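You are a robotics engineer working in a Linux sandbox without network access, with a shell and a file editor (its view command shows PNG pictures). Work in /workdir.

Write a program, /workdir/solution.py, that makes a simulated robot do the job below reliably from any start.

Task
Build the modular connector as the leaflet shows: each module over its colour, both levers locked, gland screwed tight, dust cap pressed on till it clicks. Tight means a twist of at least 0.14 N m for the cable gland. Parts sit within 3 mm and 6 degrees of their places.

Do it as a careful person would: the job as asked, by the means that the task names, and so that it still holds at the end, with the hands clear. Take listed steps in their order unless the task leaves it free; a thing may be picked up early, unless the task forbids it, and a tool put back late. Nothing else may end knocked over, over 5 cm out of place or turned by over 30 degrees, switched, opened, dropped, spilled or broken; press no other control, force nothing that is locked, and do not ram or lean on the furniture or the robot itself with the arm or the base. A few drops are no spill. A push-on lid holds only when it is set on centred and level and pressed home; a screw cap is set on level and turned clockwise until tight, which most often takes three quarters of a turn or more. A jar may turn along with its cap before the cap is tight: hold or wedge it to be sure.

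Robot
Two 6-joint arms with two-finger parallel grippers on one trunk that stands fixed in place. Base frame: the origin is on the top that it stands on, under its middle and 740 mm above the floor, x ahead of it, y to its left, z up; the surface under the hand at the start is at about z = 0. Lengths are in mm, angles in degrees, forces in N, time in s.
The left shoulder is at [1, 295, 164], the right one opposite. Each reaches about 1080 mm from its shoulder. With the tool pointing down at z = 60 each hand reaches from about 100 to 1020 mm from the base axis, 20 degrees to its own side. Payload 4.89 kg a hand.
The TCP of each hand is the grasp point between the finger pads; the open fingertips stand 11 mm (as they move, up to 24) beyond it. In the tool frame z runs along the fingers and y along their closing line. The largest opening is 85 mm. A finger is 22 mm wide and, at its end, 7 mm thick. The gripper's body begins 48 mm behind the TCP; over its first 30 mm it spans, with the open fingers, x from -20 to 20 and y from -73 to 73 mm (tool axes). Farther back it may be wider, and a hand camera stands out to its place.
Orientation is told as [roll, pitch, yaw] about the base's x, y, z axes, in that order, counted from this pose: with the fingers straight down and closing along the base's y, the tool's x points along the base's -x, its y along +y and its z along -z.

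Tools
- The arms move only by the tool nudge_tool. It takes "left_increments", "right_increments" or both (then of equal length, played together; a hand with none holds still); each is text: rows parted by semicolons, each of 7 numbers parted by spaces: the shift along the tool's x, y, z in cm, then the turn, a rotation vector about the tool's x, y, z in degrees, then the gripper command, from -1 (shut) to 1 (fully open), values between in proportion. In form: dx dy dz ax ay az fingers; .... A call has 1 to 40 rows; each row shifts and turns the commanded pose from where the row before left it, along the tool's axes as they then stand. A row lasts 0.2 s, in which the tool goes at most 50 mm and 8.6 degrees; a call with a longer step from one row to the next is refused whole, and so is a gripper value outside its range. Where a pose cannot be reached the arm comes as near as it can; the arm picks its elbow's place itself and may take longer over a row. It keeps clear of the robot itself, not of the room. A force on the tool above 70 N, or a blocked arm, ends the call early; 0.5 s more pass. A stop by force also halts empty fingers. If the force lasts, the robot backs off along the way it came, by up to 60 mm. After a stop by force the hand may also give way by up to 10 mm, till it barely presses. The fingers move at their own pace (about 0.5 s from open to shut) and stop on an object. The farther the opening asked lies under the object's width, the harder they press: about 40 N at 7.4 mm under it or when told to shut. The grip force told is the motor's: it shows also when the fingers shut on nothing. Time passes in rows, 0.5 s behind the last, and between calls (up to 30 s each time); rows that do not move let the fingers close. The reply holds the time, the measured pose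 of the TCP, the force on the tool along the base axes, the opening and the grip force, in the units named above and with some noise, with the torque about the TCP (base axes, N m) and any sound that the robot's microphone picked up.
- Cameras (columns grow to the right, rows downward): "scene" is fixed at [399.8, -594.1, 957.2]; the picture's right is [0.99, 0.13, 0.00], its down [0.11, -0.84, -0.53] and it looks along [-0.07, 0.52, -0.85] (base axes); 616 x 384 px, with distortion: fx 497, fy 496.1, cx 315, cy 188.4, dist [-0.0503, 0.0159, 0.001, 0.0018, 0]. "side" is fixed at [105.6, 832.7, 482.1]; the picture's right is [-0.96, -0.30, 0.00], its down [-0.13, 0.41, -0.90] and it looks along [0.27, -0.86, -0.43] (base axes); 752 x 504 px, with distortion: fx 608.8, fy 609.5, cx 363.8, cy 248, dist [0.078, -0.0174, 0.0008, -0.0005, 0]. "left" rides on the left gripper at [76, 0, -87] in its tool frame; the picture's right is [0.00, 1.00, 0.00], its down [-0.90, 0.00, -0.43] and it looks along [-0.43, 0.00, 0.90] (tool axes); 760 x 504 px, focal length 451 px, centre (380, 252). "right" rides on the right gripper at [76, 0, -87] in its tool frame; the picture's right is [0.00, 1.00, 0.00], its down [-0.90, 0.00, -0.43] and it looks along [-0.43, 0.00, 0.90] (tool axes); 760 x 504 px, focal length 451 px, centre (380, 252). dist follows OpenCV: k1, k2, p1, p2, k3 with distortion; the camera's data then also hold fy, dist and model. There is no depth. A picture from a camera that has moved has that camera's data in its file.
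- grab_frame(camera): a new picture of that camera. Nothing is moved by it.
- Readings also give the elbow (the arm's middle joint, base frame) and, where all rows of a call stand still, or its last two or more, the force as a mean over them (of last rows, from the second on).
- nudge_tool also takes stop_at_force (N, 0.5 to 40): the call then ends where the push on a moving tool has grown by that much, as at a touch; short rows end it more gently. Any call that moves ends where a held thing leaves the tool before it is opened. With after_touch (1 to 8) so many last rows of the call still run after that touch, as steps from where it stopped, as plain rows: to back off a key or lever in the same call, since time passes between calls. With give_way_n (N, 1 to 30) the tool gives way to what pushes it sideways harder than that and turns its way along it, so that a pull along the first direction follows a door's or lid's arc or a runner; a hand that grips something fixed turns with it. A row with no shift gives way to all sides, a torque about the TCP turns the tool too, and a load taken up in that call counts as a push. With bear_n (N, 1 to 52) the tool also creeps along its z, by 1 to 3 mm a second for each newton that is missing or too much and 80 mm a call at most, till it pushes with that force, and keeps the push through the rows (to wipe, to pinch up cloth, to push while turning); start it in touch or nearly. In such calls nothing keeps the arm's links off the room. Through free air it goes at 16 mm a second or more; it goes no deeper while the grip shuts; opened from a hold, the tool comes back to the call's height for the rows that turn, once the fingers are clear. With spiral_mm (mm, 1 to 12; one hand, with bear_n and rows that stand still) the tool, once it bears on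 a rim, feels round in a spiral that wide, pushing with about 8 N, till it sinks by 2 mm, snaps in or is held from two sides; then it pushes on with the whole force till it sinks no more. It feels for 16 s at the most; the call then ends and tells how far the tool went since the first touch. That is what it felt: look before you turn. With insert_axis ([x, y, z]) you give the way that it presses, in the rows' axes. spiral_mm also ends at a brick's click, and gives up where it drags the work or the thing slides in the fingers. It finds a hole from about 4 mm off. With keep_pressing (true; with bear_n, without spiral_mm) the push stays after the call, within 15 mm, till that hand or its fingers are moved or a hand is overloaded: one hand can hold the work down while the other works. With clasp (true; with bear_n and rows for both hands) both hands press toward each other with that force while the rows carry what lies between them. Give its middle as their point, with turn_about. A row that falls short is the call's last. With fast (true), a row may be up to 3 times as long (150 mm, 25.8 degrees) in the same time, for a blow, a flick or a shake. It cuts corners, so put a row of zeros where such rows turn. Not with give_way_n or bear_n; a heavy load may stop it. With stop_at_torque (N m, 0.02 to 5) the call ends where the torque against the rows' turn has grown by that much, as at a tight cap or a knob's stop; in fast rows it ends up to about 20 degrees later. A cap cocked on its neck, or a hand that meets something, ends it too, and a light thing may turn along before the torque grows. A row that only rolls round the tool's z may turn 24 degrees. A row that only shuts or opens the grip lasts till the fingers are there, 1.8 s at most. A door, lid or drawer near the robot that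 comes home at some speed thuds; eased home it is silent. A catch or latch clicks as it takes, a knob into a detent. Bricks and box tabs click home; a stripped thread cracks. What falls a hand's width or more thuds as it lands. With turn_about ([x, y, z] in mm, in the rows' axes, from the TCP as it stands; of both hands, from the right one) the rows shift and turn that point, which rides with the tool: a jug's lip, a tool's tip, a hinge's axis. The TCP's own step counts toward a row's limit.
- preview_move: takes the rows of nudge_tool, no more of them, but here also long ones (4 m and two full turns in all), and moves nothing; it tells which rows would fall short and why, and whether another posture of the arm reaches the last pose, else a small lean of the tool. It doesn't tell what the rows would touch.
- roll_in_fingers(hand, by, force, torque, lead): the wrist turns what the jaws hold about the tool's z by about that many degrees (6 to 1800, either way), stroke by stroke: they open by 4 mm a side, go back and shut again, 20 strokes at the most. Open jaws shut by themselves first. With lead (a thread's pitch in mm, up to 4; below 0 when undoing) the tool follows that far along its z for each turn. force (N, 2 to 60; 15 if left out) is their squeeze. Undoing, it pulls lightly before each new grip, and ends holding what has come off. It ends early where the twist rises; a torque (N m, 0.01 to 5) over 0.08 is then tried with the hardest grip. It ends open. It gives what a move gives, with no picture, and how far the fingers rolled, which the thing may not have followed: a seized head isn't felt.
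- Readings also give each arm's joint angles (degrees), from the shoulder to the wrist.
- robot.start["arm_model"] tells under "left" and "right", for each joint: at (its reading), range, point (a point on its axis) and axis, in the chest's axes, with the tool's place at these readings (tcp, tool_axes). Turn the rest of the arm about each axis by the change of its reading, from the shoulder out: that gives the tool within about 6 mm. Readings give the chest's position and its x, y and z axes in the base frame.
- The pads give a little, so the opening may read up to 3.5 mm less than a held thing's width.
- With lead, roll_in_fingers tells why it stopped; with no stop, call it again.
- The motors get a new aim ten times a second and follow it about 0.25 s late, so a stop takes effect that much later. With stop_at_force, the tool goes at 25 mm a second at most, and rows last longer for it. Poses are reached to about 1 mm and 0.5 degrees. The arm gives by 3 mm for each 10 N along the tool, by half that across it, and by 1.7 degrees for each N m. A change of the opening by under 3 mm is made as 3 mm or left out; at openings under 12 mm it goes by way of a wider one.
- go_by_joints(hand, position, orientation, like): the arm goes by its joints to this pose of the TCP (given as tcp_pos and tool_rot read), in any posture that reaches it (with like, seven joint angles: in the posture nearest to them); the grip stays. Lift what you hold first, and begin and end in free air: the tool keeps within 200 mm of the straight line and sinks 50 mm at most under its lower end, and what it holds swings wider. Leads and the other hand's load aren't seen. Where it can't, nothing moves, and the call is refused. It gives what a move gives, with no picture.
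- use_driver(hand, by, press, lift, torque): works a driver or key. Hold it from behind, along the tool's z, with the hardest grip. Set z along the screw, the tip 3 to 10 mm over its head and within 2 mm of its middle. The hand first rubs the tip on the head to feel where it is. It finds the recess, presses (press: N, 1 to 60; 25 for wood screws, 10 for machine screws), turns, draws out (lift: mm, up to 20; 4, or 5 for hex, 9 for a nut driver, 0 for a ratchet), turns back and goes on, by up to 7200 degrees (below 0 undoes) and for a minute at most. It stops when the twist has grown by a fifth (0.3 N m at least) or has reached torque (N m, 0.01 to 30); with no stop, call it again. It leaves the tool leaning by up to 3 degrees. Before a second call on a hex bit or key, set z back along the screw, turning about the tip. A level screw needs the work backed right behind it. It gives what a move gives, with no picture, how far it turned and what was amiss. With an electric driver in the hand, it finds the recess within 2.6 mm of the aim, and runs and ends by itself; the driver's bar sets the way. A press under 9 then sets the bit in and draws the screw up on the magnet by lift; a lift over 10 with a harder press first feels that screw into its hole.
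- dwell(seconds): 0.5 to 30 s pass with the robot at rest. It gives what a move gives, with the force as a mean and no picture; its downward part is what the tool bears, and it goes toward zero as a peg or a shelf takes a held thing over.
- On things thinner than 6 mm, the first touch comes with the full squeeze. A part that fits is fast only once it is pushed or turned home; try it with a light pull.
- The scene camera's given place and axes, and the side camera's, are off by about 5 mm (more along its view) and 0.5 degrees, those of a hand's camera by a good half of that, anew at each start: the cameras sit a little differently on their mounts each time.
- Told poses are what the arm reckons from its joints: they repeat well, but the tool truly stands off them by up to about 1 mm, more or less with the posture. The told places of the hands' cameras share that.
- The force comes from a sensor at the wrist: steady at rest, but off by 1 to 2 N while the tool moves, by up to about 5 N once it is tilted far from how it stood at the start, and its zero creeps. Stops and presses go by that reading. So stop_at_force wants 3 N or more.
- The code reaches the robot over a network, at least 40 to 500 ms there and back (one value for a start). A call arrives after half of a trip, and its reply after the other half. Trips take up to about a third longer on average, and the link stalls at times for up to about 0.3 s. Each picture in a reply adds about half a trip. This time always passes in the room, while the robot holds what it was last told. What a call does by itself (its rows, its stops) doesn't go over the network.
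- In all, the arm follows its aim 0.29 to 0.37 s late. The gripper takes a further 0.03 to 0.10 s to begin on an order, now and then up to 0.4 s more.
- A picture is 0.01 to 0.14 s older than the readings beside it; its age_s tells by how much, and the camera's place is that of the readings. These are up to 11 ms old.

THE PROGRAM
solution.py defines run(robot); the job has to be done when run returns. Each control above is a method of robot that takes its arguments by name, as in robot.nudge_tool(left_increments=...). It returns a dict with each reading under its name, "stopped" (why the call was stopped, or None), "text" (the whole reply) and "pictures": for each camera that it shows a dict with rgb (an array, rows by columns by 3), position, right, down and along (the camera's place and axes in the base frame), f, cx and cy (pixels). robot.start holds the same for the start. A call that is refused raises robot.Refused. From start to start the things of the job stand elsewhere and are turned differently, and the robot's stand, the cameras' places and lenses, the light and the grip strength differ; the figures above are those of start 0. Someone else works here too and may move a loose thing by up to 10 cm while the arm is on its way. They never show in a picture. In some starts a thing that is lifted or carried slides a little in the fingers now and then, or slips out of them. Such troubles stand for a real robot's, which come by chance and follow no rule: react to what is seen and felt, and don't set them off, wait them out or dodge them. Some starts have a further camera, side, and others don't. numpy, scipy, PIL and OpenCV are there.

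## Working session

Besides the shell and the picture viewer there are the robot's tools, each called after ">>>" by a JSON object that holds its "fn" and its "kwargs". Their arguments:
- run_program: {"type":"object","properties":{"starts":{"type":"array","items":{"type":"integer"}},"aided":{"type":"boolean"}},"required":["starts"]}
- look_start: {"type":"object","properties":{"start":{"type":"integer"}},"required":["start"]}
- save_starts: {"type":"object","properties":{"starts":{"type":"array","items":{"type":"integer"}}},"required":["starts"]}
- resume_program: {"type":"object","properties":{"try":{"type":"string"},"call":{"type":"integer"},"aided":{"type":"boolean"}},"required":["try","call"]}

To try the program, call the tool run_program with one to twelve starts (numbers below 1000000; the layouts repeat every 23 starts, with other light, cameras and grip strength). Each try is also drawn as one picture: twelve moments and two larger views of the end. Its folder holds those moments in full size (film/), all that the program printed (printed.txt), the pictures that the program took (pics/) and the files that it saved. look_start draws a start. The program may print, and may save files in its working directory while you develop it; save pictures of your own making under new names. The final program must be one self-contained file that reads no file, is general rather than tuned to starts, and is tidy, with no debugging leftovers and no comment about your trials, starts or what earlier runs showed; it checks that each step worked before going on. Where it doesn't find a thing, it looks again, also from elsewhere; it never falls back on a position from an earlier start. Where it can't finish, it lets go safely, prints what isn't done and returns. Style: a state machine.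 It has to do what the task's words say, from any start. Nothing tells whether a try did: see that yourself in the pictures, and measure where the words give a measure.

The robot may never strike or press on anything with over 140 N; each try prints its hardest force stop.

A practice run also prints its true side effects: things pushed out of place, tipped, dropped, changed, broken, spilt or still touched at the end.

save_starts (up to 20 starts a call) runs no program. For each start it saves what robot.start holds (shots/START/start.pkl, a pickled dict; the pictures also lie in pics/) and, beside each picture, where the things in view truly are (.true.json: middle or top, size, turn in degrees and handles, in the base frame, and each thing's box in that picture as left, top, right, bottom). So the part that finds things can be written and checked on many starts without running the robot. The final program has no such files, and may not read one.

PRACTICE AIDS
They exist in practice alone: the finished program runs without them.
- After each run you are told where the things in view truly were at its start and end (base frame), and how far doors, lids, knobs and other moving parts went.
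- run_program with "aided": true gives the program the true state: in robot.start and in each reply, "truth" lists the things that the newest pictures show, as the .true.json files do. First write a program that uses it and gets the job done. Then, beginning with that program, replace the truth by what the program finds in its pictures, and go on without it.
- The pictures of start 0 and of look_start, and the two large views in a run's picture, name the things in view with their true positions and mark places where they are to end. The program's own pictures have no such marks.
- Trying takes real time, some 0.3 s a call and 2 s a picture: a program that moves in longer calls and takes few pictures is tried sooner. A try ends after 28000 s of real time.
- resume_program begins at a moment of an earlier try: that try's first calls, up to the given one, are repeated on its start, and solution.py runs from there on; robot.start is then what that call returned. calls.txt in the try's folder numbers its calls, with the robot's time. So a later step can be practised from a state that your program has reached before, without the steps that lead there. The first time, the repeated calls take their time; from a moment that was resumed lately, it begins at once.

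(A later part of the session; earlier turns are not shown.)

View /workdir/tmp/a.png

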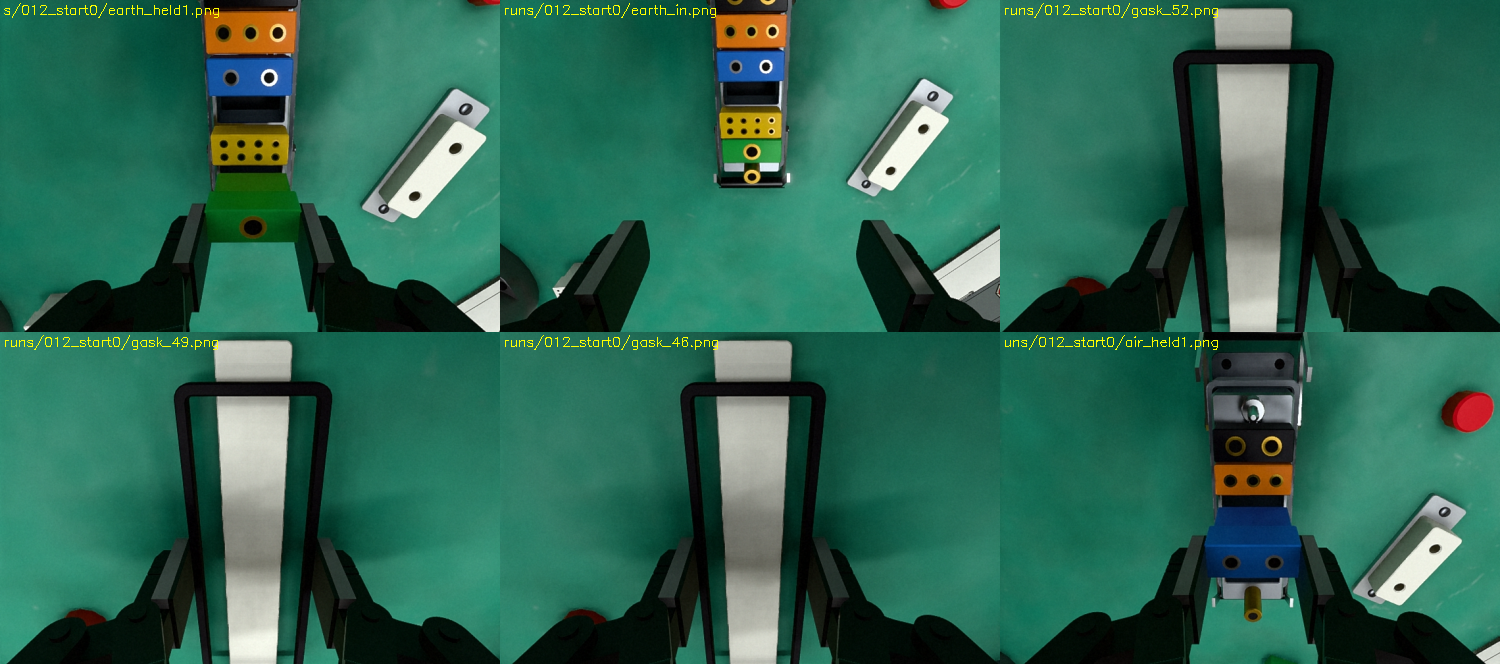

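```bash
cd /workdir && ls -la . dev runs && cat dev/lib1.py && cat dev/vis2.py && cat dev/e9.py
```

```text
.:
total 44
drwxr-xr-x  8 agent agent 4096 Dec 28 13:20 .
drwxr-xr-x 22 root  root  4096 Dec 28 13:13 ..
drwxr-xr-x  2 agent agent 4096 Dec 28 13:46 dev
drwxr-xr-x  2 agent agent 4096 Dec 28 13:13 pics
drwxr-xr-x 12 agent agent 4096 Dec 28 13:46 runs
drwxr-xr-x 25 agent agent 4096 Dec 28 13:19 shots
-rw-r--r--  1 agent agent 9584 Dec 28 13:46 solution.py
drwxr-xr-x  3 agent agent 4096 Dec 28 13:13 start0
drwxr-xr-x  2 agent agent 4096 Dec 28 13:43 tmp

dev:
total 72
drwxr-xr-x 2 agent agent 4096 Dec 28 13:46 .
drwxr-xr-x 8 agent agent 4096 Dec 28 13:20 ..
-rw-r--r-- 1 agent agent 1367 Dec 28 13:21 e1.py
-rw-r--r-- 1 agent agent 1470 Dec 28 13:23 e2.py
-rw-r--r-- 1 agent agent 2175 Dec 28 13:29 e3.py
-rw-r--r-- 1 agent agent 2081 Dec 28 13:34 e4.py
-rw-r--r-- 1 agent agent  960 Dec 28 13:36 e5.py
-rw-r--r-- 1 agent agent 1126 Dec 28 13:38 e6.py
-rw-r--r-- 1 agent agent 2788 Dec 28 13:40 e7.py
-rw-r--r-- 1 agent agent  598 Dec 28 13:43 e8.py
-rw-r--r-- 1 agent agent 1352 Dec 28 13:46 e9.py
-rw-r--r-- 1 agent agent 2370 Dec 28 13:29 lib0.py
-rw-r--r-- 1 agent agent 4614 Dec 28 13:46 lib1.py
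-rw-r--r-- 1 agent agent 3299 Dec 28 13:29 vis0.py
-rw-r--r-- 1 agent agent 4756 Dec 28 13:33 vis1.py
-rw-r--r-- 1 agent agent 3618 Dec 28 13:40 vis2.py

runs:
total 48
drwxr-xr-x 12 agent agent 4096 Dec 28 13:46 .
drwxr-xr-x  8 agent agent 4096 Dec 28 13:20 ..
drwxr-xr-x  4 agent agent 4096 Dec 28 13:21 003_start0
drwxr-xr-x  4 agent agent 4096 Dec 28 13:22 004_start0
drwxr-xr-x  4 agent agent 4096 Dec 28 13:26 005_start0
drwxr-xr-x  4 agent agent 4096 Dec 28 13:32 006_start0
drwxr-xr-x  4 agent agent 4096 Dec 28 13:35 007_start0
drwxr-xr-x  4 agent agent 4096 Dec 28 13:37 008_start0
drwxr-xr-x  4 agent agent 4096 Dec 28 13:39 009_start0
drwxr-xr-x  4 agent agent 4096 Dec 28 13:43 010_start0
drwxr-xr-x  4 agent agent 4096 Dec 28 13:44 011_start0
drwxr-xr-x  4 agent agent 4096 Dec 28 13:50 012_start0
import numpy as np, cv2, pickle
from scipy.spatial.transform import Rotation as Rot
from scipy.optimize import least_squares
from scipy.ndimage import gaussian_filter1d
np.set_printoptions(precision=2,suppress=True,linewidth=170)
R0=np.diag([-1.,1.,-1.])
def log(*a): print(*a,file=open('log.txt','a'))
def rpy(r,p,y): return Rot.from_euler('xyz',[r,p,y],degrees=True).as_matrix()@R0
def down(y): return rpy(0,0,y)
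def tip(w): return np.interp(w,[0,11,17,30,43,64,85],[23.7,23.8,24,23.2,21.7,17.6,10.4])
UP=np.array([0,0,1.])
class X:
    def __init__(s,robot):
        s.r=robot; s.last={}; s.truth={}; s.upd(robot.start)
        if 'left_tcp_pos' not in s.last: s.upd(robot.dwell(seconds=.5))
        s.L=Hand(s,'left'); s.R=Hand(s,'right')
    def upd(s,r):
        s.last={**s.last,**r}
        for t in (r.get('truth') or []): s.truth[t['name']]=t
        return r
    def pose(s,n): t=s.truth[n]; return np.array([*t['centre'][:2],t['yaw']])
class Hand:
    def __init__(s,x,n):
        s.x=x; s.n=n; s.p,s.R=s.pose(); s.g=1. if x.last[n+'_grip_force']<5 else -1.
        s.m=np.array([-0.65,-1.9,2.,0.27,-0.25,0.19] if n=='left' else [-1.33,0.14,1.39,-0.13,0.16,-0.15])
    def pose(s): return np.array(s.x.last[s.n+'_tcp_pos'],float),rpy(*s.x.last[s.n+'_tool_rot'])
    def sync(s): s.p,s.R=s.pose()
    def rows(s,way,step=45,ang=8):
        p,R=s.p,s.R; out=[]
        for w in way:
            q,Q=np.array(w[0],float),w[1]
            if len(w)>2: s.g=float(np.clip((w[2]-42.7)/42.5,-1,1))
            rv=Rot.from_matrix(R.T@Q).as_rotvec()
            n=max(1,int(np.ceil(max(np.linalg.norm(q-p)/step,np.degrees(np.linalg.norm(rv))/ang))))
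            d=(q-p)/n; dR=Rot.from_rotvec(rv/n).as_matrix()
            for i in range(n): out.append([*(R.T@d/10),*np.degrees(rv/n),s.g]); R=R@dR
            p,R=q,Q
        s.p,s.R=p,R
        return out
    def send(s,rows,**k):
        for i in range(0,len(rows),40):
            r=s.x.upd(s.x.r.nudge_tool(**{s.n+'_increments':';'.join(' '.join(f'{v:.4f}' for v in x) for x in rows[i:i+40])},**k))
            extra={a:b for a,b in r.items() if not(a.startswith(('left_','right_','chest')) or 'joints allow' in a or 'stopped in' in a or a in('text','clock','truth','pictures','stopped'))}
            if extra: log('   EXTRA',extra)
            if r['stopped'] or any('reach' in a for a in extra) or 'bear_n' in k:
                if r['stopped']: log('   STOP',r['stopped'][:60])
                s.sync(); break
        return r
    def go(s,*way,step=45,ang=8,**k): return s.send(s.rows(way,step,ang),**k)
    def exact(s,p,R,below=40,half=20):
        p=np.array(p,float); rng=np.random.default_rng(0); E=[]; cp,cR=p.copy(),R
        P=np.array([[half,0,below],[-half,0,below]])
        for i in range(12):
            a=rng.uniform(2,3.5,2)*rng.choice([-1,1],2); w=Rot.from_rotvec([*rng.normal(size=2)*.5,rng.choice([-1,1])*rng.uniform(1,2)],degrees=True).as_matrix()
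            s.go((cp+[*a,3],w@cR),(cp,cR)); q,Q=s.pose()
            E.append(np.r_[q-cp,Rot.from_matrix(Q@cR.T).as_rotvec()])
            e=np.linalg.norm(((q+P@Q.T)-(p+P@R.T))[:,:2],axis=1).max()
            if e<.25+.025*i: break
            m=np.sum(E,0)/(len(E)+.5); cp=p-m[:3]; cR=Rot.from_rotvec(-m[3:]).as_matrix()@R
        s.p,s.R=p,R
        log('   exact',i,q-p,round(e,2),np.array(E)[:,:2].T.round(1).tolist())
    def grip(s,w): return s.go((s.p,s.R,w),(s.p,s.R))
    def by(s,d,**k): return s.go((s.p+d,s.R),**k)
    def show(s,tag=''):
        r=s.x.last; h=s.n
        log(tag,r['clock'],r[h+'_tcp_pos'],r[h+'_tool_rot'],'F',r[h+'_ft_force'],'T',r[h+'_wrist_torque'],'w',r[h+'_gripper_width'],r[h+'_grip_force'])
    def look(s,name=None):
        r=s.x.upd(s.x.r.grab_frame(camera=s.n)); v=View(r['pictures'][s.n]); p,R=s.pose()
        v.p0=p+R@[76,0,-87]; v.R0=R@Rot.from_euler('xyz',[-25.52,0,90],degrees=True).as_matrix(); v.set(s.m)
        if name:
            pickle.dump({'pic':r['pictures'][s.n],'truth':r.get('truth'),'read':{k:v for k,v in s.x.last.items() if k not in('pictures','truth')}},open(name+f'_{s.n[0]}0.pkl','wb'))
            cv2.imwrite(name+'.png',v.rgb[...,::-1])
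        return v
def at(p,x,y,z): return np.array([p[0],p[1],0])+rz(p[2])@[x,y,0]+z*UP
def lift(M,z): M=M.copy(); M[:,2]+=z; M[:,5]+=z; return M

def find(H,M,p,z,yaw,name=None):
    R=down(yaw); H.go((np.array([p[0],p[1],max(z,H.p[2])])+R@[-10,0,0],R),(np.array([p[0],p[1],z])+R@[-10,0,0],R))
    q=single(H.look(name),M,p,(6,4,2,2)); log('found',name,q,p); return q
def tr(x,*n):
    for k in n: t=x.truth[k]; log('   truth',k,t['centre'],t['yaw'],t['tilt'],t['foot_top_z'])
def rz(a):
    c,s=np.cos(np.radians(a)),np.sin(np.radians(a)); return np.array([[c,-s,0],[s,c,0],[0,0,1.]])
class View:
    def __init__(s,pic):
        s.rgb=pic['rgb']; s.img=pic['rgb'].astype(np.float32)
        u,_,v=np.linalg.svd(np.c_[pic['right'],pic['down'],pic['along']])
        s.R0=u@v; s.p0=np.array(pic['position'],float); s.f=pic['f']; s.c=np.array([pic['cx'],pic['cy']])-0.5
        s.set(np.zeros(6))
    def set(s,m):
        s.p=s.p0+s.R0@m[:3]; s.R=s.R0@Rot.from_rotvec(m[3:6],degrees=True).as_matrix()
    def proj(s,X):
        Y=(X-s.p)@s.R; return Y[...,:2]/Y[...,2:]*s.f+s.c
    def plane(s,uv,z):
        uv=np.atleast_2d(uv); d=np.c_[(uv-s.c)/s.f,np.ones(len(uv))]@s.R.T
        return s.p+d*((z-s.p[2])/d[:,2:])
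RED=np.array([1.,0,0]); GRN=np.array([0,1.,0]); ANY=np.zeros(3); GREY=np.ones(3)/3**.5
# columns: x y z | nx ny | zlow | pol(3)
def rect(L,W,z,pol,step=4,r=2,x=0,y=0,low=None,sgn=1):
    l,w=L/2,W/2; o=[]
    nl,nw=step if isinstance(step,tuple) else (max(2,int(L/step)),max(2,int(W/step)))
    for s in(-1,1):
        o+=[(x+a,y+s*w,z,0,s*sgn) for a in np.linspace(-l+r,l-r,nl)]+[(x+s*l,y+a,z,s*sgn,0) for a in np.linspace(-w+r,w-r,nw)]
    o=np.array(o); return np.c_[o,np.full(len(o),z if low is None else low),np.tile(pol,(len(o),1))]
def circ(D,z,pol,n=16,x=0,y=0,low=None,sgn=1):
    a=np.arange(n)*2*np.pi/n; return np.c_[x+D/2*np.cos(a),y+D/2*np.sin(a),np.full(n,z),sgn*np.cos(a),sgn*np.sin(a),np.full(n,z if low is None else low),np.tile(pol,(n,1))]
def place(M,p,v):
    R=rz(p[2]); X=M[:,:3]@R.T+[p[0],p[1],0]; N=np.c_[M[:,3:5],np.zeros(len(M))]@R.T
    X[:,2]=np.where(((v.p-X)*N).sum(1)>0,M[:,5],M[:,2]); return X,N
def match(v,M,p,r):
    X,N=place(M,p,v); uv=v.proj(X); t=v.proj(X+0.1*np.cross(N,[0,0,1]))-uv; t/=np.linalg.norm(t,axis=1)[:,None]; n=np.c_[t[:,1],-t[:,0]]
    n*=np.sign(((v.proj(X+.1*N)-uv)*n).sum(1))[:,None]
    k=np.arange(-r-2,r+2.01,0.5); prof=0
    for o in (-1.2,0,1.2):
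        q=((uv+o*t)[:,None]+k[None,:,None]*n[:,None]).astype(np.float32)
        prof=prof+cv2.remap(v.img,q[...,0],q[...,1],cv2.INTER_CUBIC,borderMode=cv2.BORDER_REPLICATE)/3
    G=gaussian_filter1d(prof,1.2,axis=1,order=1)*2; pol=M[:,6:9]
    g=np.where(pol.any(1)[:,None],np.maximum((G*pol[:,None]).sum(2),0),np.linalg.norm(G,axis=2))
    pk=(g[:,1:-1]>=g[:,:-2])&(g[:,1:-1]>g[:,2:])
    sc=np.where(pk&(abs(k[1:-1])<=r),np.sqrt(g[:,1:-1])*np.exp(-0.5*(k[1:-1]/(0.8*r))**2),0)
    i=sc.argmax(1)+1; a=np.arange(len(i)); l,m,h=g[a,i-1],g[a,i],g[a,i+1]
    d=k[i]+0.25*(l-h)/np.minimum(l-2*m+h,-1e-6)
    ok=(sc.max(1)>0)&(m>3)&(uv[:,0]>3)&(uv[:,1]>3)&(uv[:,0]<756)&(uv[:,1]<500)
    return uv+d[:,None]*n,n,m*ok
def single(v,M,p,rs=(3,2)):
    p=np.array(p[:3],float)
    for r in rs:
        q,n,g=match(v,M,p,r)
        p=least_squares(lambda p:((v.proj(place(M,p,v)[0])-q)*n).sum(1)[g>0],p,loss='cauchy',f_scale=max(.4,r/5)).x
    return p
def frame(d): return np.vstack([rect(d[0],d[1],26,-RED,(30,10),3)]+[rect(d[2],d[3],26,RED,(4,8),2.5,x=(i-2.5)*d[4]) for i in range(6)]+[circ(d[5],26,RED,x=s*d[6]) for s in(-1,1)])
def base(d): return np.vstack([rect(d[0],d[1],34,-RED,(36,14),6),rect(d[2],d[3],34,RED,(36,14),4)])

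FRAME=frame([129.87,38.8,16.14,35.68,17.4,8.34,59.31]); BASE=base([140.7,49.95,132.3,41.7])
GASKET=np.vstack([rect(141.2,50.1,12.9,GRN,(30,10),5,low=8.2),rect(133.7,42.5,12.9,GRN,(30,10),3,low=8.2,sgn=-1)])
HOOD=np.vstack([rect(141.3,50.25,53.5,-RED,(30,10),6),rect(134.7,41.15,57.7,ANY,(30,10),4),circ(25.5,57.7,RED,24)])
MODULE=rect(16.3,38.2,35,ANY,(8,18),2)
HOLDER=np.vstack([rect(70.1,26.1,22.3,-RED,(20,8),4),circ(5.5,43,RED,16,x=20)])
def run(robot):
    x=X(robot); L,R=x.L,x.R; b=np.array([237.4,-80.5,-63]); zf=24
    PR=((227,-106,620),down(40)); PL=((227,106,620),down(-40))
    M={'air':(242,-341,-83),'signal':(177,-339,-58),'control':(306,-308,-86),'earth':(355,-244,-89)}
    R.go(((350,-200,300),down(0)),((400,-200,520),down(10)),PR)
    L.go(((350,150,200),down(-60)))
    for i,n,err in ((2,'air',(0,0)),(4,'control',(1.0,0)),(5,'earth',(0,1.2))):
        H=L; m=np.array(M[n],float)
        f=find(H,lift(FRAME,zf),b,130,b[2],'fr_'+n)
        m=find(H,MODULE,m,90,m[2],'mod_'+n)
        G=down(m[2]); zg=35-11+tip(38)
        H.go((at(m,4,0,zg+30),G,52)); H.exact(at(m,4,0,zg+20),G); H.by([0,0,-20]); H.grip(0); H.show('gripped')
        H.by([0,0,90],step=20); G=down(f[2]); zs=zg-20+26+zf; xs=(i-2.5)*17.4+4
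        H.go((at(f,xs,0,zs+55),G)); H.exact(at(f,xs+err[0],err[1],zs+40),G); H.look(n+'_held1')
        H.by([0,0,-45],step=3,stop_at_force=5); H.show(f'touch {zs:.1f}')
        H.grip(50); H.by([0,0,60]); H.grip(85); H.look(n+'_in'); tr(x,n+' module','base housing')
    f=find(H,lift(FRAME,zf),b,130,b[2],'fr_g')
    g=find(H,GASKET,(304,118,-10),110,-10-90,'gask')
    G=down(g[2]); zg=5+tip(50)
    H.go((at(g,0,0,zg+30),G,64)); H.exact(at(g,0,0,zg+20),G); H.by([0,0,-20]); 
    for w in (52,49,46): H.grip(w); H.show(f'gasket grip {w}'); H.look(f'gask_{w}')
```

```bash
cd /workdir && cat dev/vis1.py && cat dev/e8.py && cat tmp/mont.py tmp/crop.py && ls runs/012_start0 runs/010_start0 && cat runs/012_start0/log.txt | tail -40
```

```text
import numpy as np, cv2, pickle
from scipy.spatial.transform import Rotation as Rot
from scipy.optimize import least_squares
from scipy.ndimage import gaussian_filter1d
from vis0 import rz, View, tile
from lib0 import rpy
np.set_printoptions(precision=2,suppress=True,linewidth=170)
RED=np.array([1.,0,0]); GRN=np.array([0,1.,0]); ANY=np.zeros(3); GREY=np.ones(3)/3**.5
# columns: x y z | nx ny | zlow | pol(3)
def rect(L,W,z,pol,step=4,r=2,x=0,y=0,low=None,sgn=1):
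    l,w=L/2,W/2; o=[]
    nl,nw=step if isinstance(step,tuple) else (max(2,int(L/step)),max(2,int(W/step)))
    for s in(-1,1):
        o+=[(x+a,y+s*w,z,0,s*sgn) for a in np.linspace(-l+r,l-r,nl)]+[(x+s*l,y+a,z,s*sgn,0) for a in np.linspace(-w+r,w-r,nw)]
    o=np.array(o); return np.c_[o,np.full(len(o),z if low is None else low),np.tile(pol,(len(o),1))]
def circ(D,z,pol,n=16,x=0,y=0,low=None,sgn=1):
    a=np.arange(n)*2*np.pi/n; return np.c_[x+D/2*np.cos(a),y+D/2*np.sin(a),np.full(n,z),sgn*np.cos(a),sgn*np.sin(a),np.full(n,z if low is None else low),np.tile(pol,(n,1))]
def place(M,p,v):
    R=rz(p[2]); X=M[:,:3]@R.T+[p[0],p[1],0]; N=np.c_[M[:,3:5],np.zeros(len(M))]@R.T
    X[:,2]=np.where(((v.p-X)*N).sum(1)>0,M[:,5],M[:,2]); return X,N
def match(v,M,p,r):
    X,N=place(M,p,v); uv=v.proj(X); t=v.proj(X+0.1*np.cross(N,[0,0,1]))-uv; t/=np.linalg.norm(t,axis=1)[:,None]; n=np.c_[t[:,1],-t[:,0]]
    n*=np.sign(((v.proj(X+.1*N)-uv)*n).sum(1))[:,None]
    k=np.arange(-r-2,r+2.01,0.5); prof=0
    for o in (-1.2,0,1.2):
        q=((uv+o*t)[:,None]+k[None,:,None]*n[:,None]).astype(np.float32)
        prof=prof+cv2.remap(v.img,q[...,0],q[...,1],cv2.INTER_CUBIC,borderMode=cv2.BORDER_REPLICATE)/3
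    G=gaussian_filter1d(prof,1.2,axis=1,order=1)*2; pol=M[:,6:9]
    g=np.where(pol.any(1)[:,None],np.maximum((G*pol[:,None]).sum(2),0),np.linalg.norm(G,axis=2))
    pk=(g[:,1:-1]>=g[:,:-2])&(g[:,1:-1]>g[:,2:])
    sc=np.where(pk&(abs(k[1:-1])<=r),np.sqrt(g[:,1:-1])*np.exp(-0.5*(k[1:-1]/(0.8*r))**2),0)
    i=sc.argmax(1)+1; a=np.arange(len(i)); l,m,h=g[a,i-1],g[a,i],g[a,i+1]
    d=k[i]+0.25*(l-h)/np.minimum(l-2*m+h,-1e-6)
    ok=(sc.max(1)>0)&(m>3)&(uv[:,0]>3)&(uv[:,1]>3)&(uv[:,0]<756)&(uv[:,1]<500)
    return uv+d[:,None]*n,n,m*ok
def draw(v,M,p,k=2,pad=15):
    uv=v.proj(place(M,p,v)[0]); x0,y0=np.maximum(uv.min(0)-pad,0).astype(int); x1,y1=(uv.max(0)+pad).astype(int)
    im=cv2.resize(v.rgb[y0:y1,x0:x1,::-1],None,fx=k,fy=k,interpolation=cv2.INTER_CUBIC)
    im=(255*(im/255.)**0.7).astype(np.uint8)
    for p in (uv-[x0,y0]+.5)*k-.5: cv2.circle(im,(int(round(p[0])),int(round(p[1]))),1,(255,0,255),-1)
    return im
def load(n,run,mode='cam'):
    d=pickle.load(open(run+n+'.pkl','rb')); v=View(d['pic']); h='left' if n[-2]=='l' else 'right'; v.h=int(h=='right'); v.read=d['read']; v.truth=d['truth']
    if mode=='tool':
        R=rpy(*d['read'][h+'_tool_rot']); v.p0=np.array(d['read'][h+'_tcp_pos'])+R@[76,0,-87]; v.R0=R@Rot.from_euler('xyz',[-25.52,0,90],degrees=True).as_matrix(); v.set(np.zeros(6))
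    return v
def ba(obs,objs,m0=np.zeros(6),rs=(8,5,3,2,2),fixm=False,hold=2):
    names=list(objs); x=np.r_[m0,np.concatenate([np.r_[objs[n][1],objs[n][2]] for n in names])]
    def un(x):
        o={};i=6
        for n in names: k=3+len(objs[n][2]); o[n]=x[i:i+k]; i+=k
        return o
    x0=x.copy(); o0=un(x0)
    for it,r in enumerate(rs):
        o=un(x); M=[]
        for v,n in obs:
            v.set(x[:6]); M.append(match(v,objs[n][0](o[n][3:]),o[n],r))
        def res(x,split=False):
            o=un(x); P={n:objs[n][0](o[n][3:]) for n in names}; out=[]
            for (v,n),(q,nn,m) in zip(obs,M):
                v.set(x[:6]); out.append((((v.proj(place(P[n],o[n],v)[0])-q)*nn).sum(1))[m>0])
            return out if split else np.concatenate(out)
        w=1; f=max(.3,r/4)
        for k in range(3):
            w=1/np.sqrt(1+(res(x)/f)**2)
            def tot(x):
                o=un(x); return np.concatenate([res(x)*w,(x[:6]-m0)*(1e3 if fixm else 1)*[.3,.3,.3,3,3,3]]+[(o[n][3:]-o0[n][3:])*(50 if it<hold else .1) for n in names])
            x=least_squares(tot,x,max_nfev=3).x
    print('mount',x[:6]); [print(n,p) for n,p in un(x).items()]
    print('med',np.array([np.median(abs(r)) for r in res(x,True)]))
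    return x[:6],un(x)
def single(v,M,p,rs=(3,2)):
    p=np.array(p[:3],float)
    for r in rs:
        q,n,g=match(v,M,p,r)
        p=least_squares(lambda p:((v.proj(place(M,p,v)[0])-q)*n).sum(1)[g>0],p,loss='cauchy',f_scale=max(.4,r/5)).x
    return p
def frame(d): return np.vstack([rect(d[0],d[1],26,-RED,(30,10),3)]+[rect(d[2],d[3],26,RED,(4,8),2.5,x=(i-2.5)*d[4]) for i in range(6)]+[circ(d[5],26,RED,x=s*d[6]) for s in(-1,1)])
def base(d): return np.vstack([rect(d[0],d[1],34,-RED,(36,14),6),rect(d[2],d[3],34,RED,(36,14),4)])
def run(robot):
    x=X(robot); H=x.R; R=down(-60); rec=[]
    H.go(((300,-100,200),R),((250,-80,100),R)); c=np.array([250,-80,100.])
    def note(t): rec.append((t,H.p.copy(),H.R.copy(),*H.pose(),x.last['right_joint angles']))
    for style in 'abc':
        for i in range(14):
            p=c+[0.2*i,0,0]; Q=down(-60+0.08*i)
            if style=='a': H.go((p+3*UP,down(-58.5)),(p,Q))
            if style=='b': H.go((p+[6,6,6],rpy(2,2,-57)),(p,Q))
            if style=='c': H.go((p+[-4,0,0],down(-62)),(p,Q),(p,Q),(p,Q),(p,Q))
            note(style)
    pickle.dump(rec,open('rec.pkl','wb'))
import cv2,sys,numpy as np
def mont(files,out,cols,w,h):
    ims=[]
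    for f in files:
        im=cv2.imread(f)
        if im is None: im=np.zeros((h,w,3),np.uint8)
        im=cv2.resize(im,(w,h),interpolation=cv2.INTER_AREA)
        cv2.putText(im,f[-28:],(3,14),0,0.45,(0,255,255),1)
        ims.append(im)
    while len(ims)%cols: ims.append(np.zeros((h,w,3),np.uint8))
    cv2.imwrite(out,np.vstack([np.hstack(ims[i:i+cols]) for i in range(0,len(ims),cols)]))
if __name__=='__main__':
    mont(sys.argv[5:],sys.argv[1],int(sys.argv[2]),int(sys.argv[3]),int(sys.argv[4]))
import cv2,numpy as np,sys
def sheet(R,items,out,cols=2,size=(760,504),gamma=0.7):
    ims=[]
    for it in items:
        n,box=(it,None) if isinstance(it,str) else it
        im=cv2.imread(R+n+'.png')[::-1,::-1]
        if box: x0,y0,x1,y1=box; im=im[y0:y1,x0:x1]
        k=min(size[0]/im.shape[1],size[1]/im.shape[0])
        im=cv2.resize(im,None,fx=k,fy=k,interpolation=cv2.INTER_CUBIC if k>1 else cv2.INTER_AREA)
        im=(255*(im/255.)**gamma).astype(np.uint8)
        c=np.zeros((size[1],size[0],3),np.uint8); c[:im.shape[0],:im.shape[1]]=im[:size[1],:size[0]]
        cv2.putText(c,n,(3,14),0,0.5,(0,255,255),1); ims.append(c)
    while len(ims)%cols: ims.append(np.zeros_like(ims[0]))
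    cv2.imwrite(out,np.vstack([np.hstack(ims[i:i+cols]) for i in range(0,len(ims),cols)]))
runs/010_start0:
base.png
base_l0.pkl
calls.txt
film
film.png
fr_pin.png
fr_pin_r0.pkl
fr_power.png
fr_power_r0.pkl
fr_ush.png
fr_ush_r0.pkl
frame.png
frame_held0.png
frame_held0_l0.pkl
frame_held1.png
frame_held1_l0.pkl
frame_in.png
frame_in_l0.pkl
frame_l0.pkl
holder.png
holder_r0.pkl
log.txt
mod_pin.png
mod_pin_r0.pkl
mod_power.png
mod_power_r0.pkl
pics
pin_held0.png
pin_held0_r0.pkl
pin_held1.png
pin_held1_r0.pkl
pin_in.png
pin_in_r0.pkl
power_held0.png
power_held0_r0.pkl
power_held1.png
power_held1_r0.pkl
power_in.png
power_in_r0.pkl
printed.txt
solution.py
ush_held0.png
ush_held0_r0.pkl
ush_held1.png
ush_held1_r0.pkl
ush_in.png
ush_in_r0.pkl

runs/012_start0:
air_held1.png
air_held1_l0.pkl
air_in.png
air_in_l0.pkl
calls.txt
control_held1.png
control_held1_l0.pkl
control_in.png
control_in_l0.pkl
earth_held1.png
earth_held1_l0.pkl
earth_in.png
earth_in_l0.pkl
film
film.png
fr_air.png
fr_air_l0.pkl
fr_control.png
fr_control_l0.pkl
fr_earth.png
fr_earth_l0.pkl
fr_g.png
fr_g_l0.pkl
gask.png
gask_46.png
gask_46_l0.pkl
gask_49.png
gask_49_l0.pkl
gask_52.png
gask_52_l0.pkl
gask_l0.pkl
log.txt
mod_air.png
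mod_air_l0.pkl
mod_control.png
mod_control_l0.pkl
mod_earth.png
mod_earth_l0.pkl
pics
printed.txt
solution.py
found fr_air [236.87 -81.02 -63.29] [237.4 -80.5 -63. ]
found mod_air [ 241.4  -340.78  -83.19] [ 242. -341.  -83.]
   exact 3 [ 0.13 -0.04  0.02] 0.17 [[0.5, 0.6, 0.3, 0.5], [-0.1, 0.3, -0.4, -0.1]]
gripped 194.4 [242.0, -344.1, 46.0] [-0.3, 0.0, -83.0] F [-0.3, -0.2, 0.4] T [0.0, -0.05, 0.01] w 38.1 39.4
   exact 1 [0.05 0.12 0.32] 0.15 [[-0.5, -0.3], [0.3, 0.3]]
   STOP stopped in row 15 (left hand): the force on the tool changed
touch 76.3 204.6 [234.9, -77.0, 76.2] [-0.1, -0.1, -63.0] F [0.2, 0.9, 1.2] T [-0.11, 0.08, 0.02] w 38.1 39.8
   truth air module [234.0, -74.0, 47.0] -63.0 0 [30.0, 65.0]
   truth base housing [238.0, -81.0, 17.0] -63.0 0 [0.0, 34.0]
found fr_control [236.85 -81.35 -63.17] [237.4 -80.5 -63. ]
found mod_control [ 305.39 -308.36  -85.62] [ 306. -308.  -86.]
   exact 6 [ 0.11  0.25 -0.18] 0.25 [[-1.3, -1.1, -1.2, -1.4, -1.2, -1.3, -1.0], [-0.3, -0.5, -0.5, -0.1, 0.2, -0.1, 0.1]]
gripped 225.1 [306.0, -312.5, 46.3] [-0.2, -0.1, -85.7] F [0.1, 0.3, 0.6] T [-0.06, -0.02, -0.01] w 38.1 39.5
   exact 1 [ 0.22 -0.2  -0.18] 0.1 [[0.3, 0.4], [0.1, -0.1]]
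   STOP stopped in row 10 (left hand): the force on the tool changed
touch 76.3 233.9 [250.9, -109.2, 94.9] [-0.2, 0.3, -63.3] F [-0.1, 0.9, -0.2] T [-0.05, 0.04, 0.03] w 38.1 40.1
   truth control module [249.0, -105.0, 47.0] -63.0 0 [30.0, 65.0]
   truth base housing [238.0, -81.0, 17.0] -63.0 0 [0.0, 34.0]
found fr_earth [237.08 -81.59 -63.22] [237.4 -80.5 -63. ]
found mod_earth [ 354.2  -244.56  -88.72] [ 355. -244.  -89.]
   exact 1 [-0.39  0.06  0.52] 0.25 [[0.8, 0.1], [0.2, 0.2]]
gripped 248.5 [353.9, -248.8, 47.5] [0.3, 0.1, -88.6] F [0.3, 0.7, 0.8] T [-0.11, 0.04, 0.03] w 38.1 39.7
   exact 4 [ 0.15 -0.15  0.32] 0.13 [[-0.6, -0.7, -0.1, -0.8, -0.3], [0.2, -0.1, 0.2, 0.2, -0.1]]
   STOP stopped in row 10 (left hand): the force on the tool changed
touch 76.3 260.6 [259.4, -123.9, 95.6] [-0.1, 0.0, -63.3] F [0.0, 0.2, 0.0] T [-0.03, -0.02, 0.0] w 38.1 39.7
   truth earth module [258.0, -120.0, 47.0] -63.0 0 [30.0, 65.0]
   truth base housing [238.0, -81.0, 17.0] -63.0 0 [0.0, 34.0]
found fr_g [237.8  -81.42 -62.68] [237.4 -80.5 -63. ]
found gask [303.1  117.17  -9.69] (304, 118, -10)
   exact 0 [-0.3   0.23 -0.13] 0.23 [[-0.3], [0.2]]
gasket grip 52 275.3 [302.8, 117.7, 25.8] [-0.1, -0.2, -9.6] F [-0.3, 0.1, 0.1] T [-0.02, -0.06, 0.01] w 51.5 0.1
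gasket grip 49 276.8 [302.8, 117.7, 25.8] [-0.1, -0.2, -9.6] F [-0.2, 0.1, 0.2] T [-0.02, -0.02, 0.01] w 49.3 0.6
gasket grip 46 278.4 [302.7, 117.7, 25.8] [-0.1, -0.2, -9.6] F [-0.2, -0.1, 0.4] T [0.0, -0.05, 0.02] w 45.1 0.8
```

View /workdir/runs/012_start0/film.png

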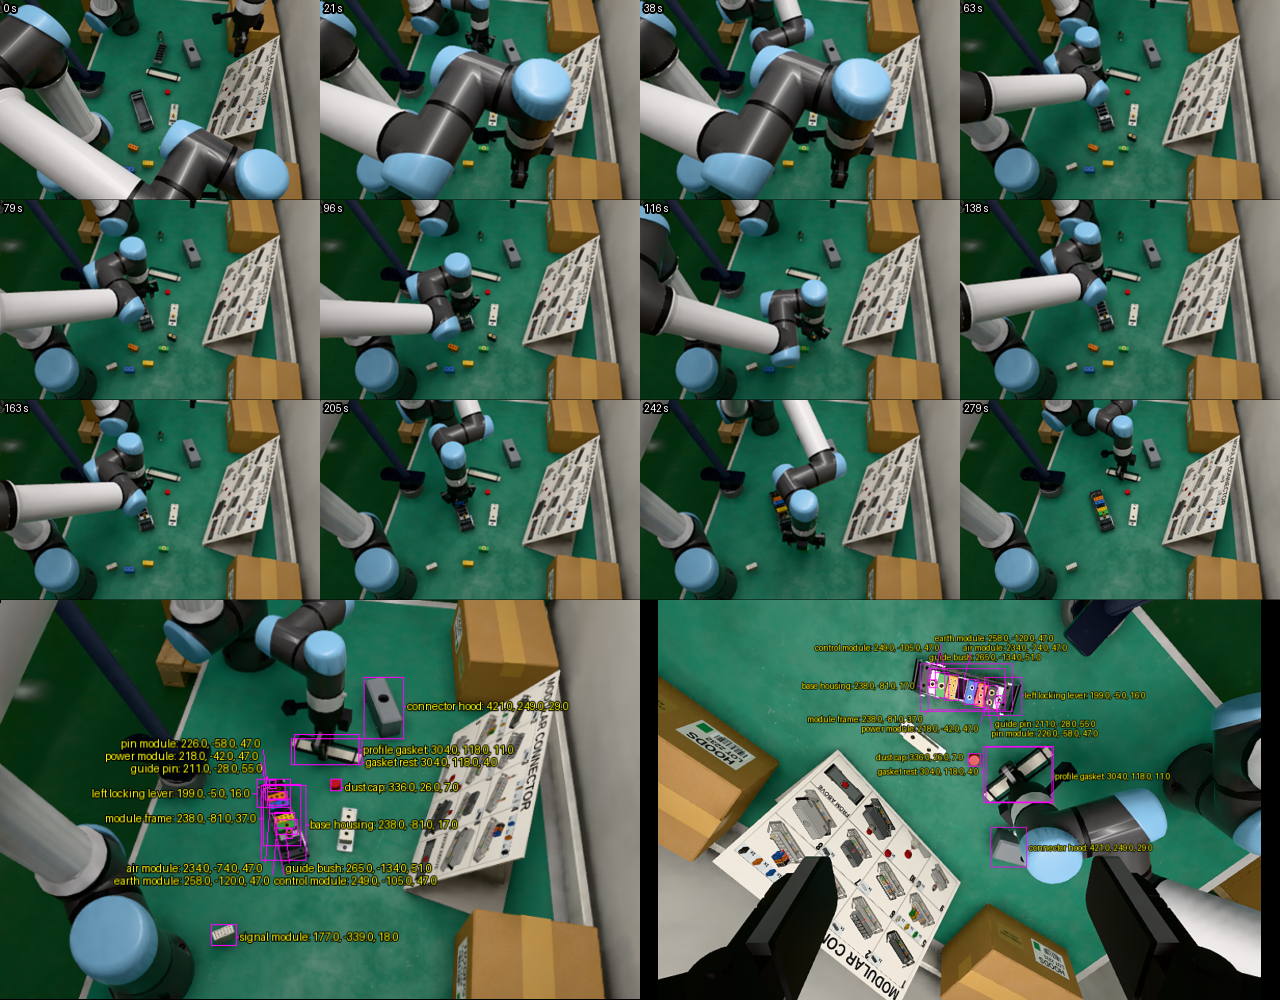

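```bash
cd /workdir && python3 tmp/mont.py tmp/m.png 2 760 504 runs/012_start0/gask.png runs/012_start0/gask_52.png runs/012_start0/gask_46.png runs/012_start0/fr_g.png && tail -12 runs/012_start0/calls.txt | cut -c1-200; cat runs/012_start0/printed.txt | tail -30; ls runs/004_start0
```

```text
199 266.2 s grab_frame
200 268.3 s nudge_tool
201 268.4 s grab_frame
202 271.7 s nudge_tool
203 272.9 s nudge_tool
204 273.9 s nudge_tool
205 275.3 s nudge_tool
206 275.4 s grab_frame
207 276.8 s nudge_tool
208 277.0 s grab_frame
209 278.4 s nudge_tool
210 278.6 s grab_frame
base_housing_obl.pkl
base_housing_obl.png
base_housing_top.pkl
base_housing_top.png
cable_gland_obl.pkl
cable_gland_obl.png
cable_gland_top.pkl
cable_gland_top.png
calls.txt
connector_hood_obl.pkl
connector_hood_obl.png
connector_hood_top.pkl
connector_hood_top.png
dust_cap_obl.pkl
dust_cap_obl.png
dust_cap_top.pkl
dust_cap_top.png
film
film.png
guide_pin_obl.pkl
guide_pin_obl.png
guide_pin_top.pkl
guide_pin_top.png
leaf_00.pkl
leaf_00.png
leaf_01.pkl
leaf_01.png
leaf_02.pkl
leaf_02.png
leaf_10.pkl
leaf_10.png
leaf_11.pkl
leaf_11.png
leaf_12.pkl
leaf_12.png
leaf_all.pkl
leaf_all.png
mods_obl.pkl
mods_obl.png
mods_top.pkl
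mods_top.png
module_frame_obl.pkl
module_frame_obl.png
module_frame_top.pkl
module_frame_top.png
pics
printed.txt
profile_gasket_obl.pkl
profile_gasket_obl.png
profile_gasket_top.pkl
profile_gasket_top.png
solution.py
```

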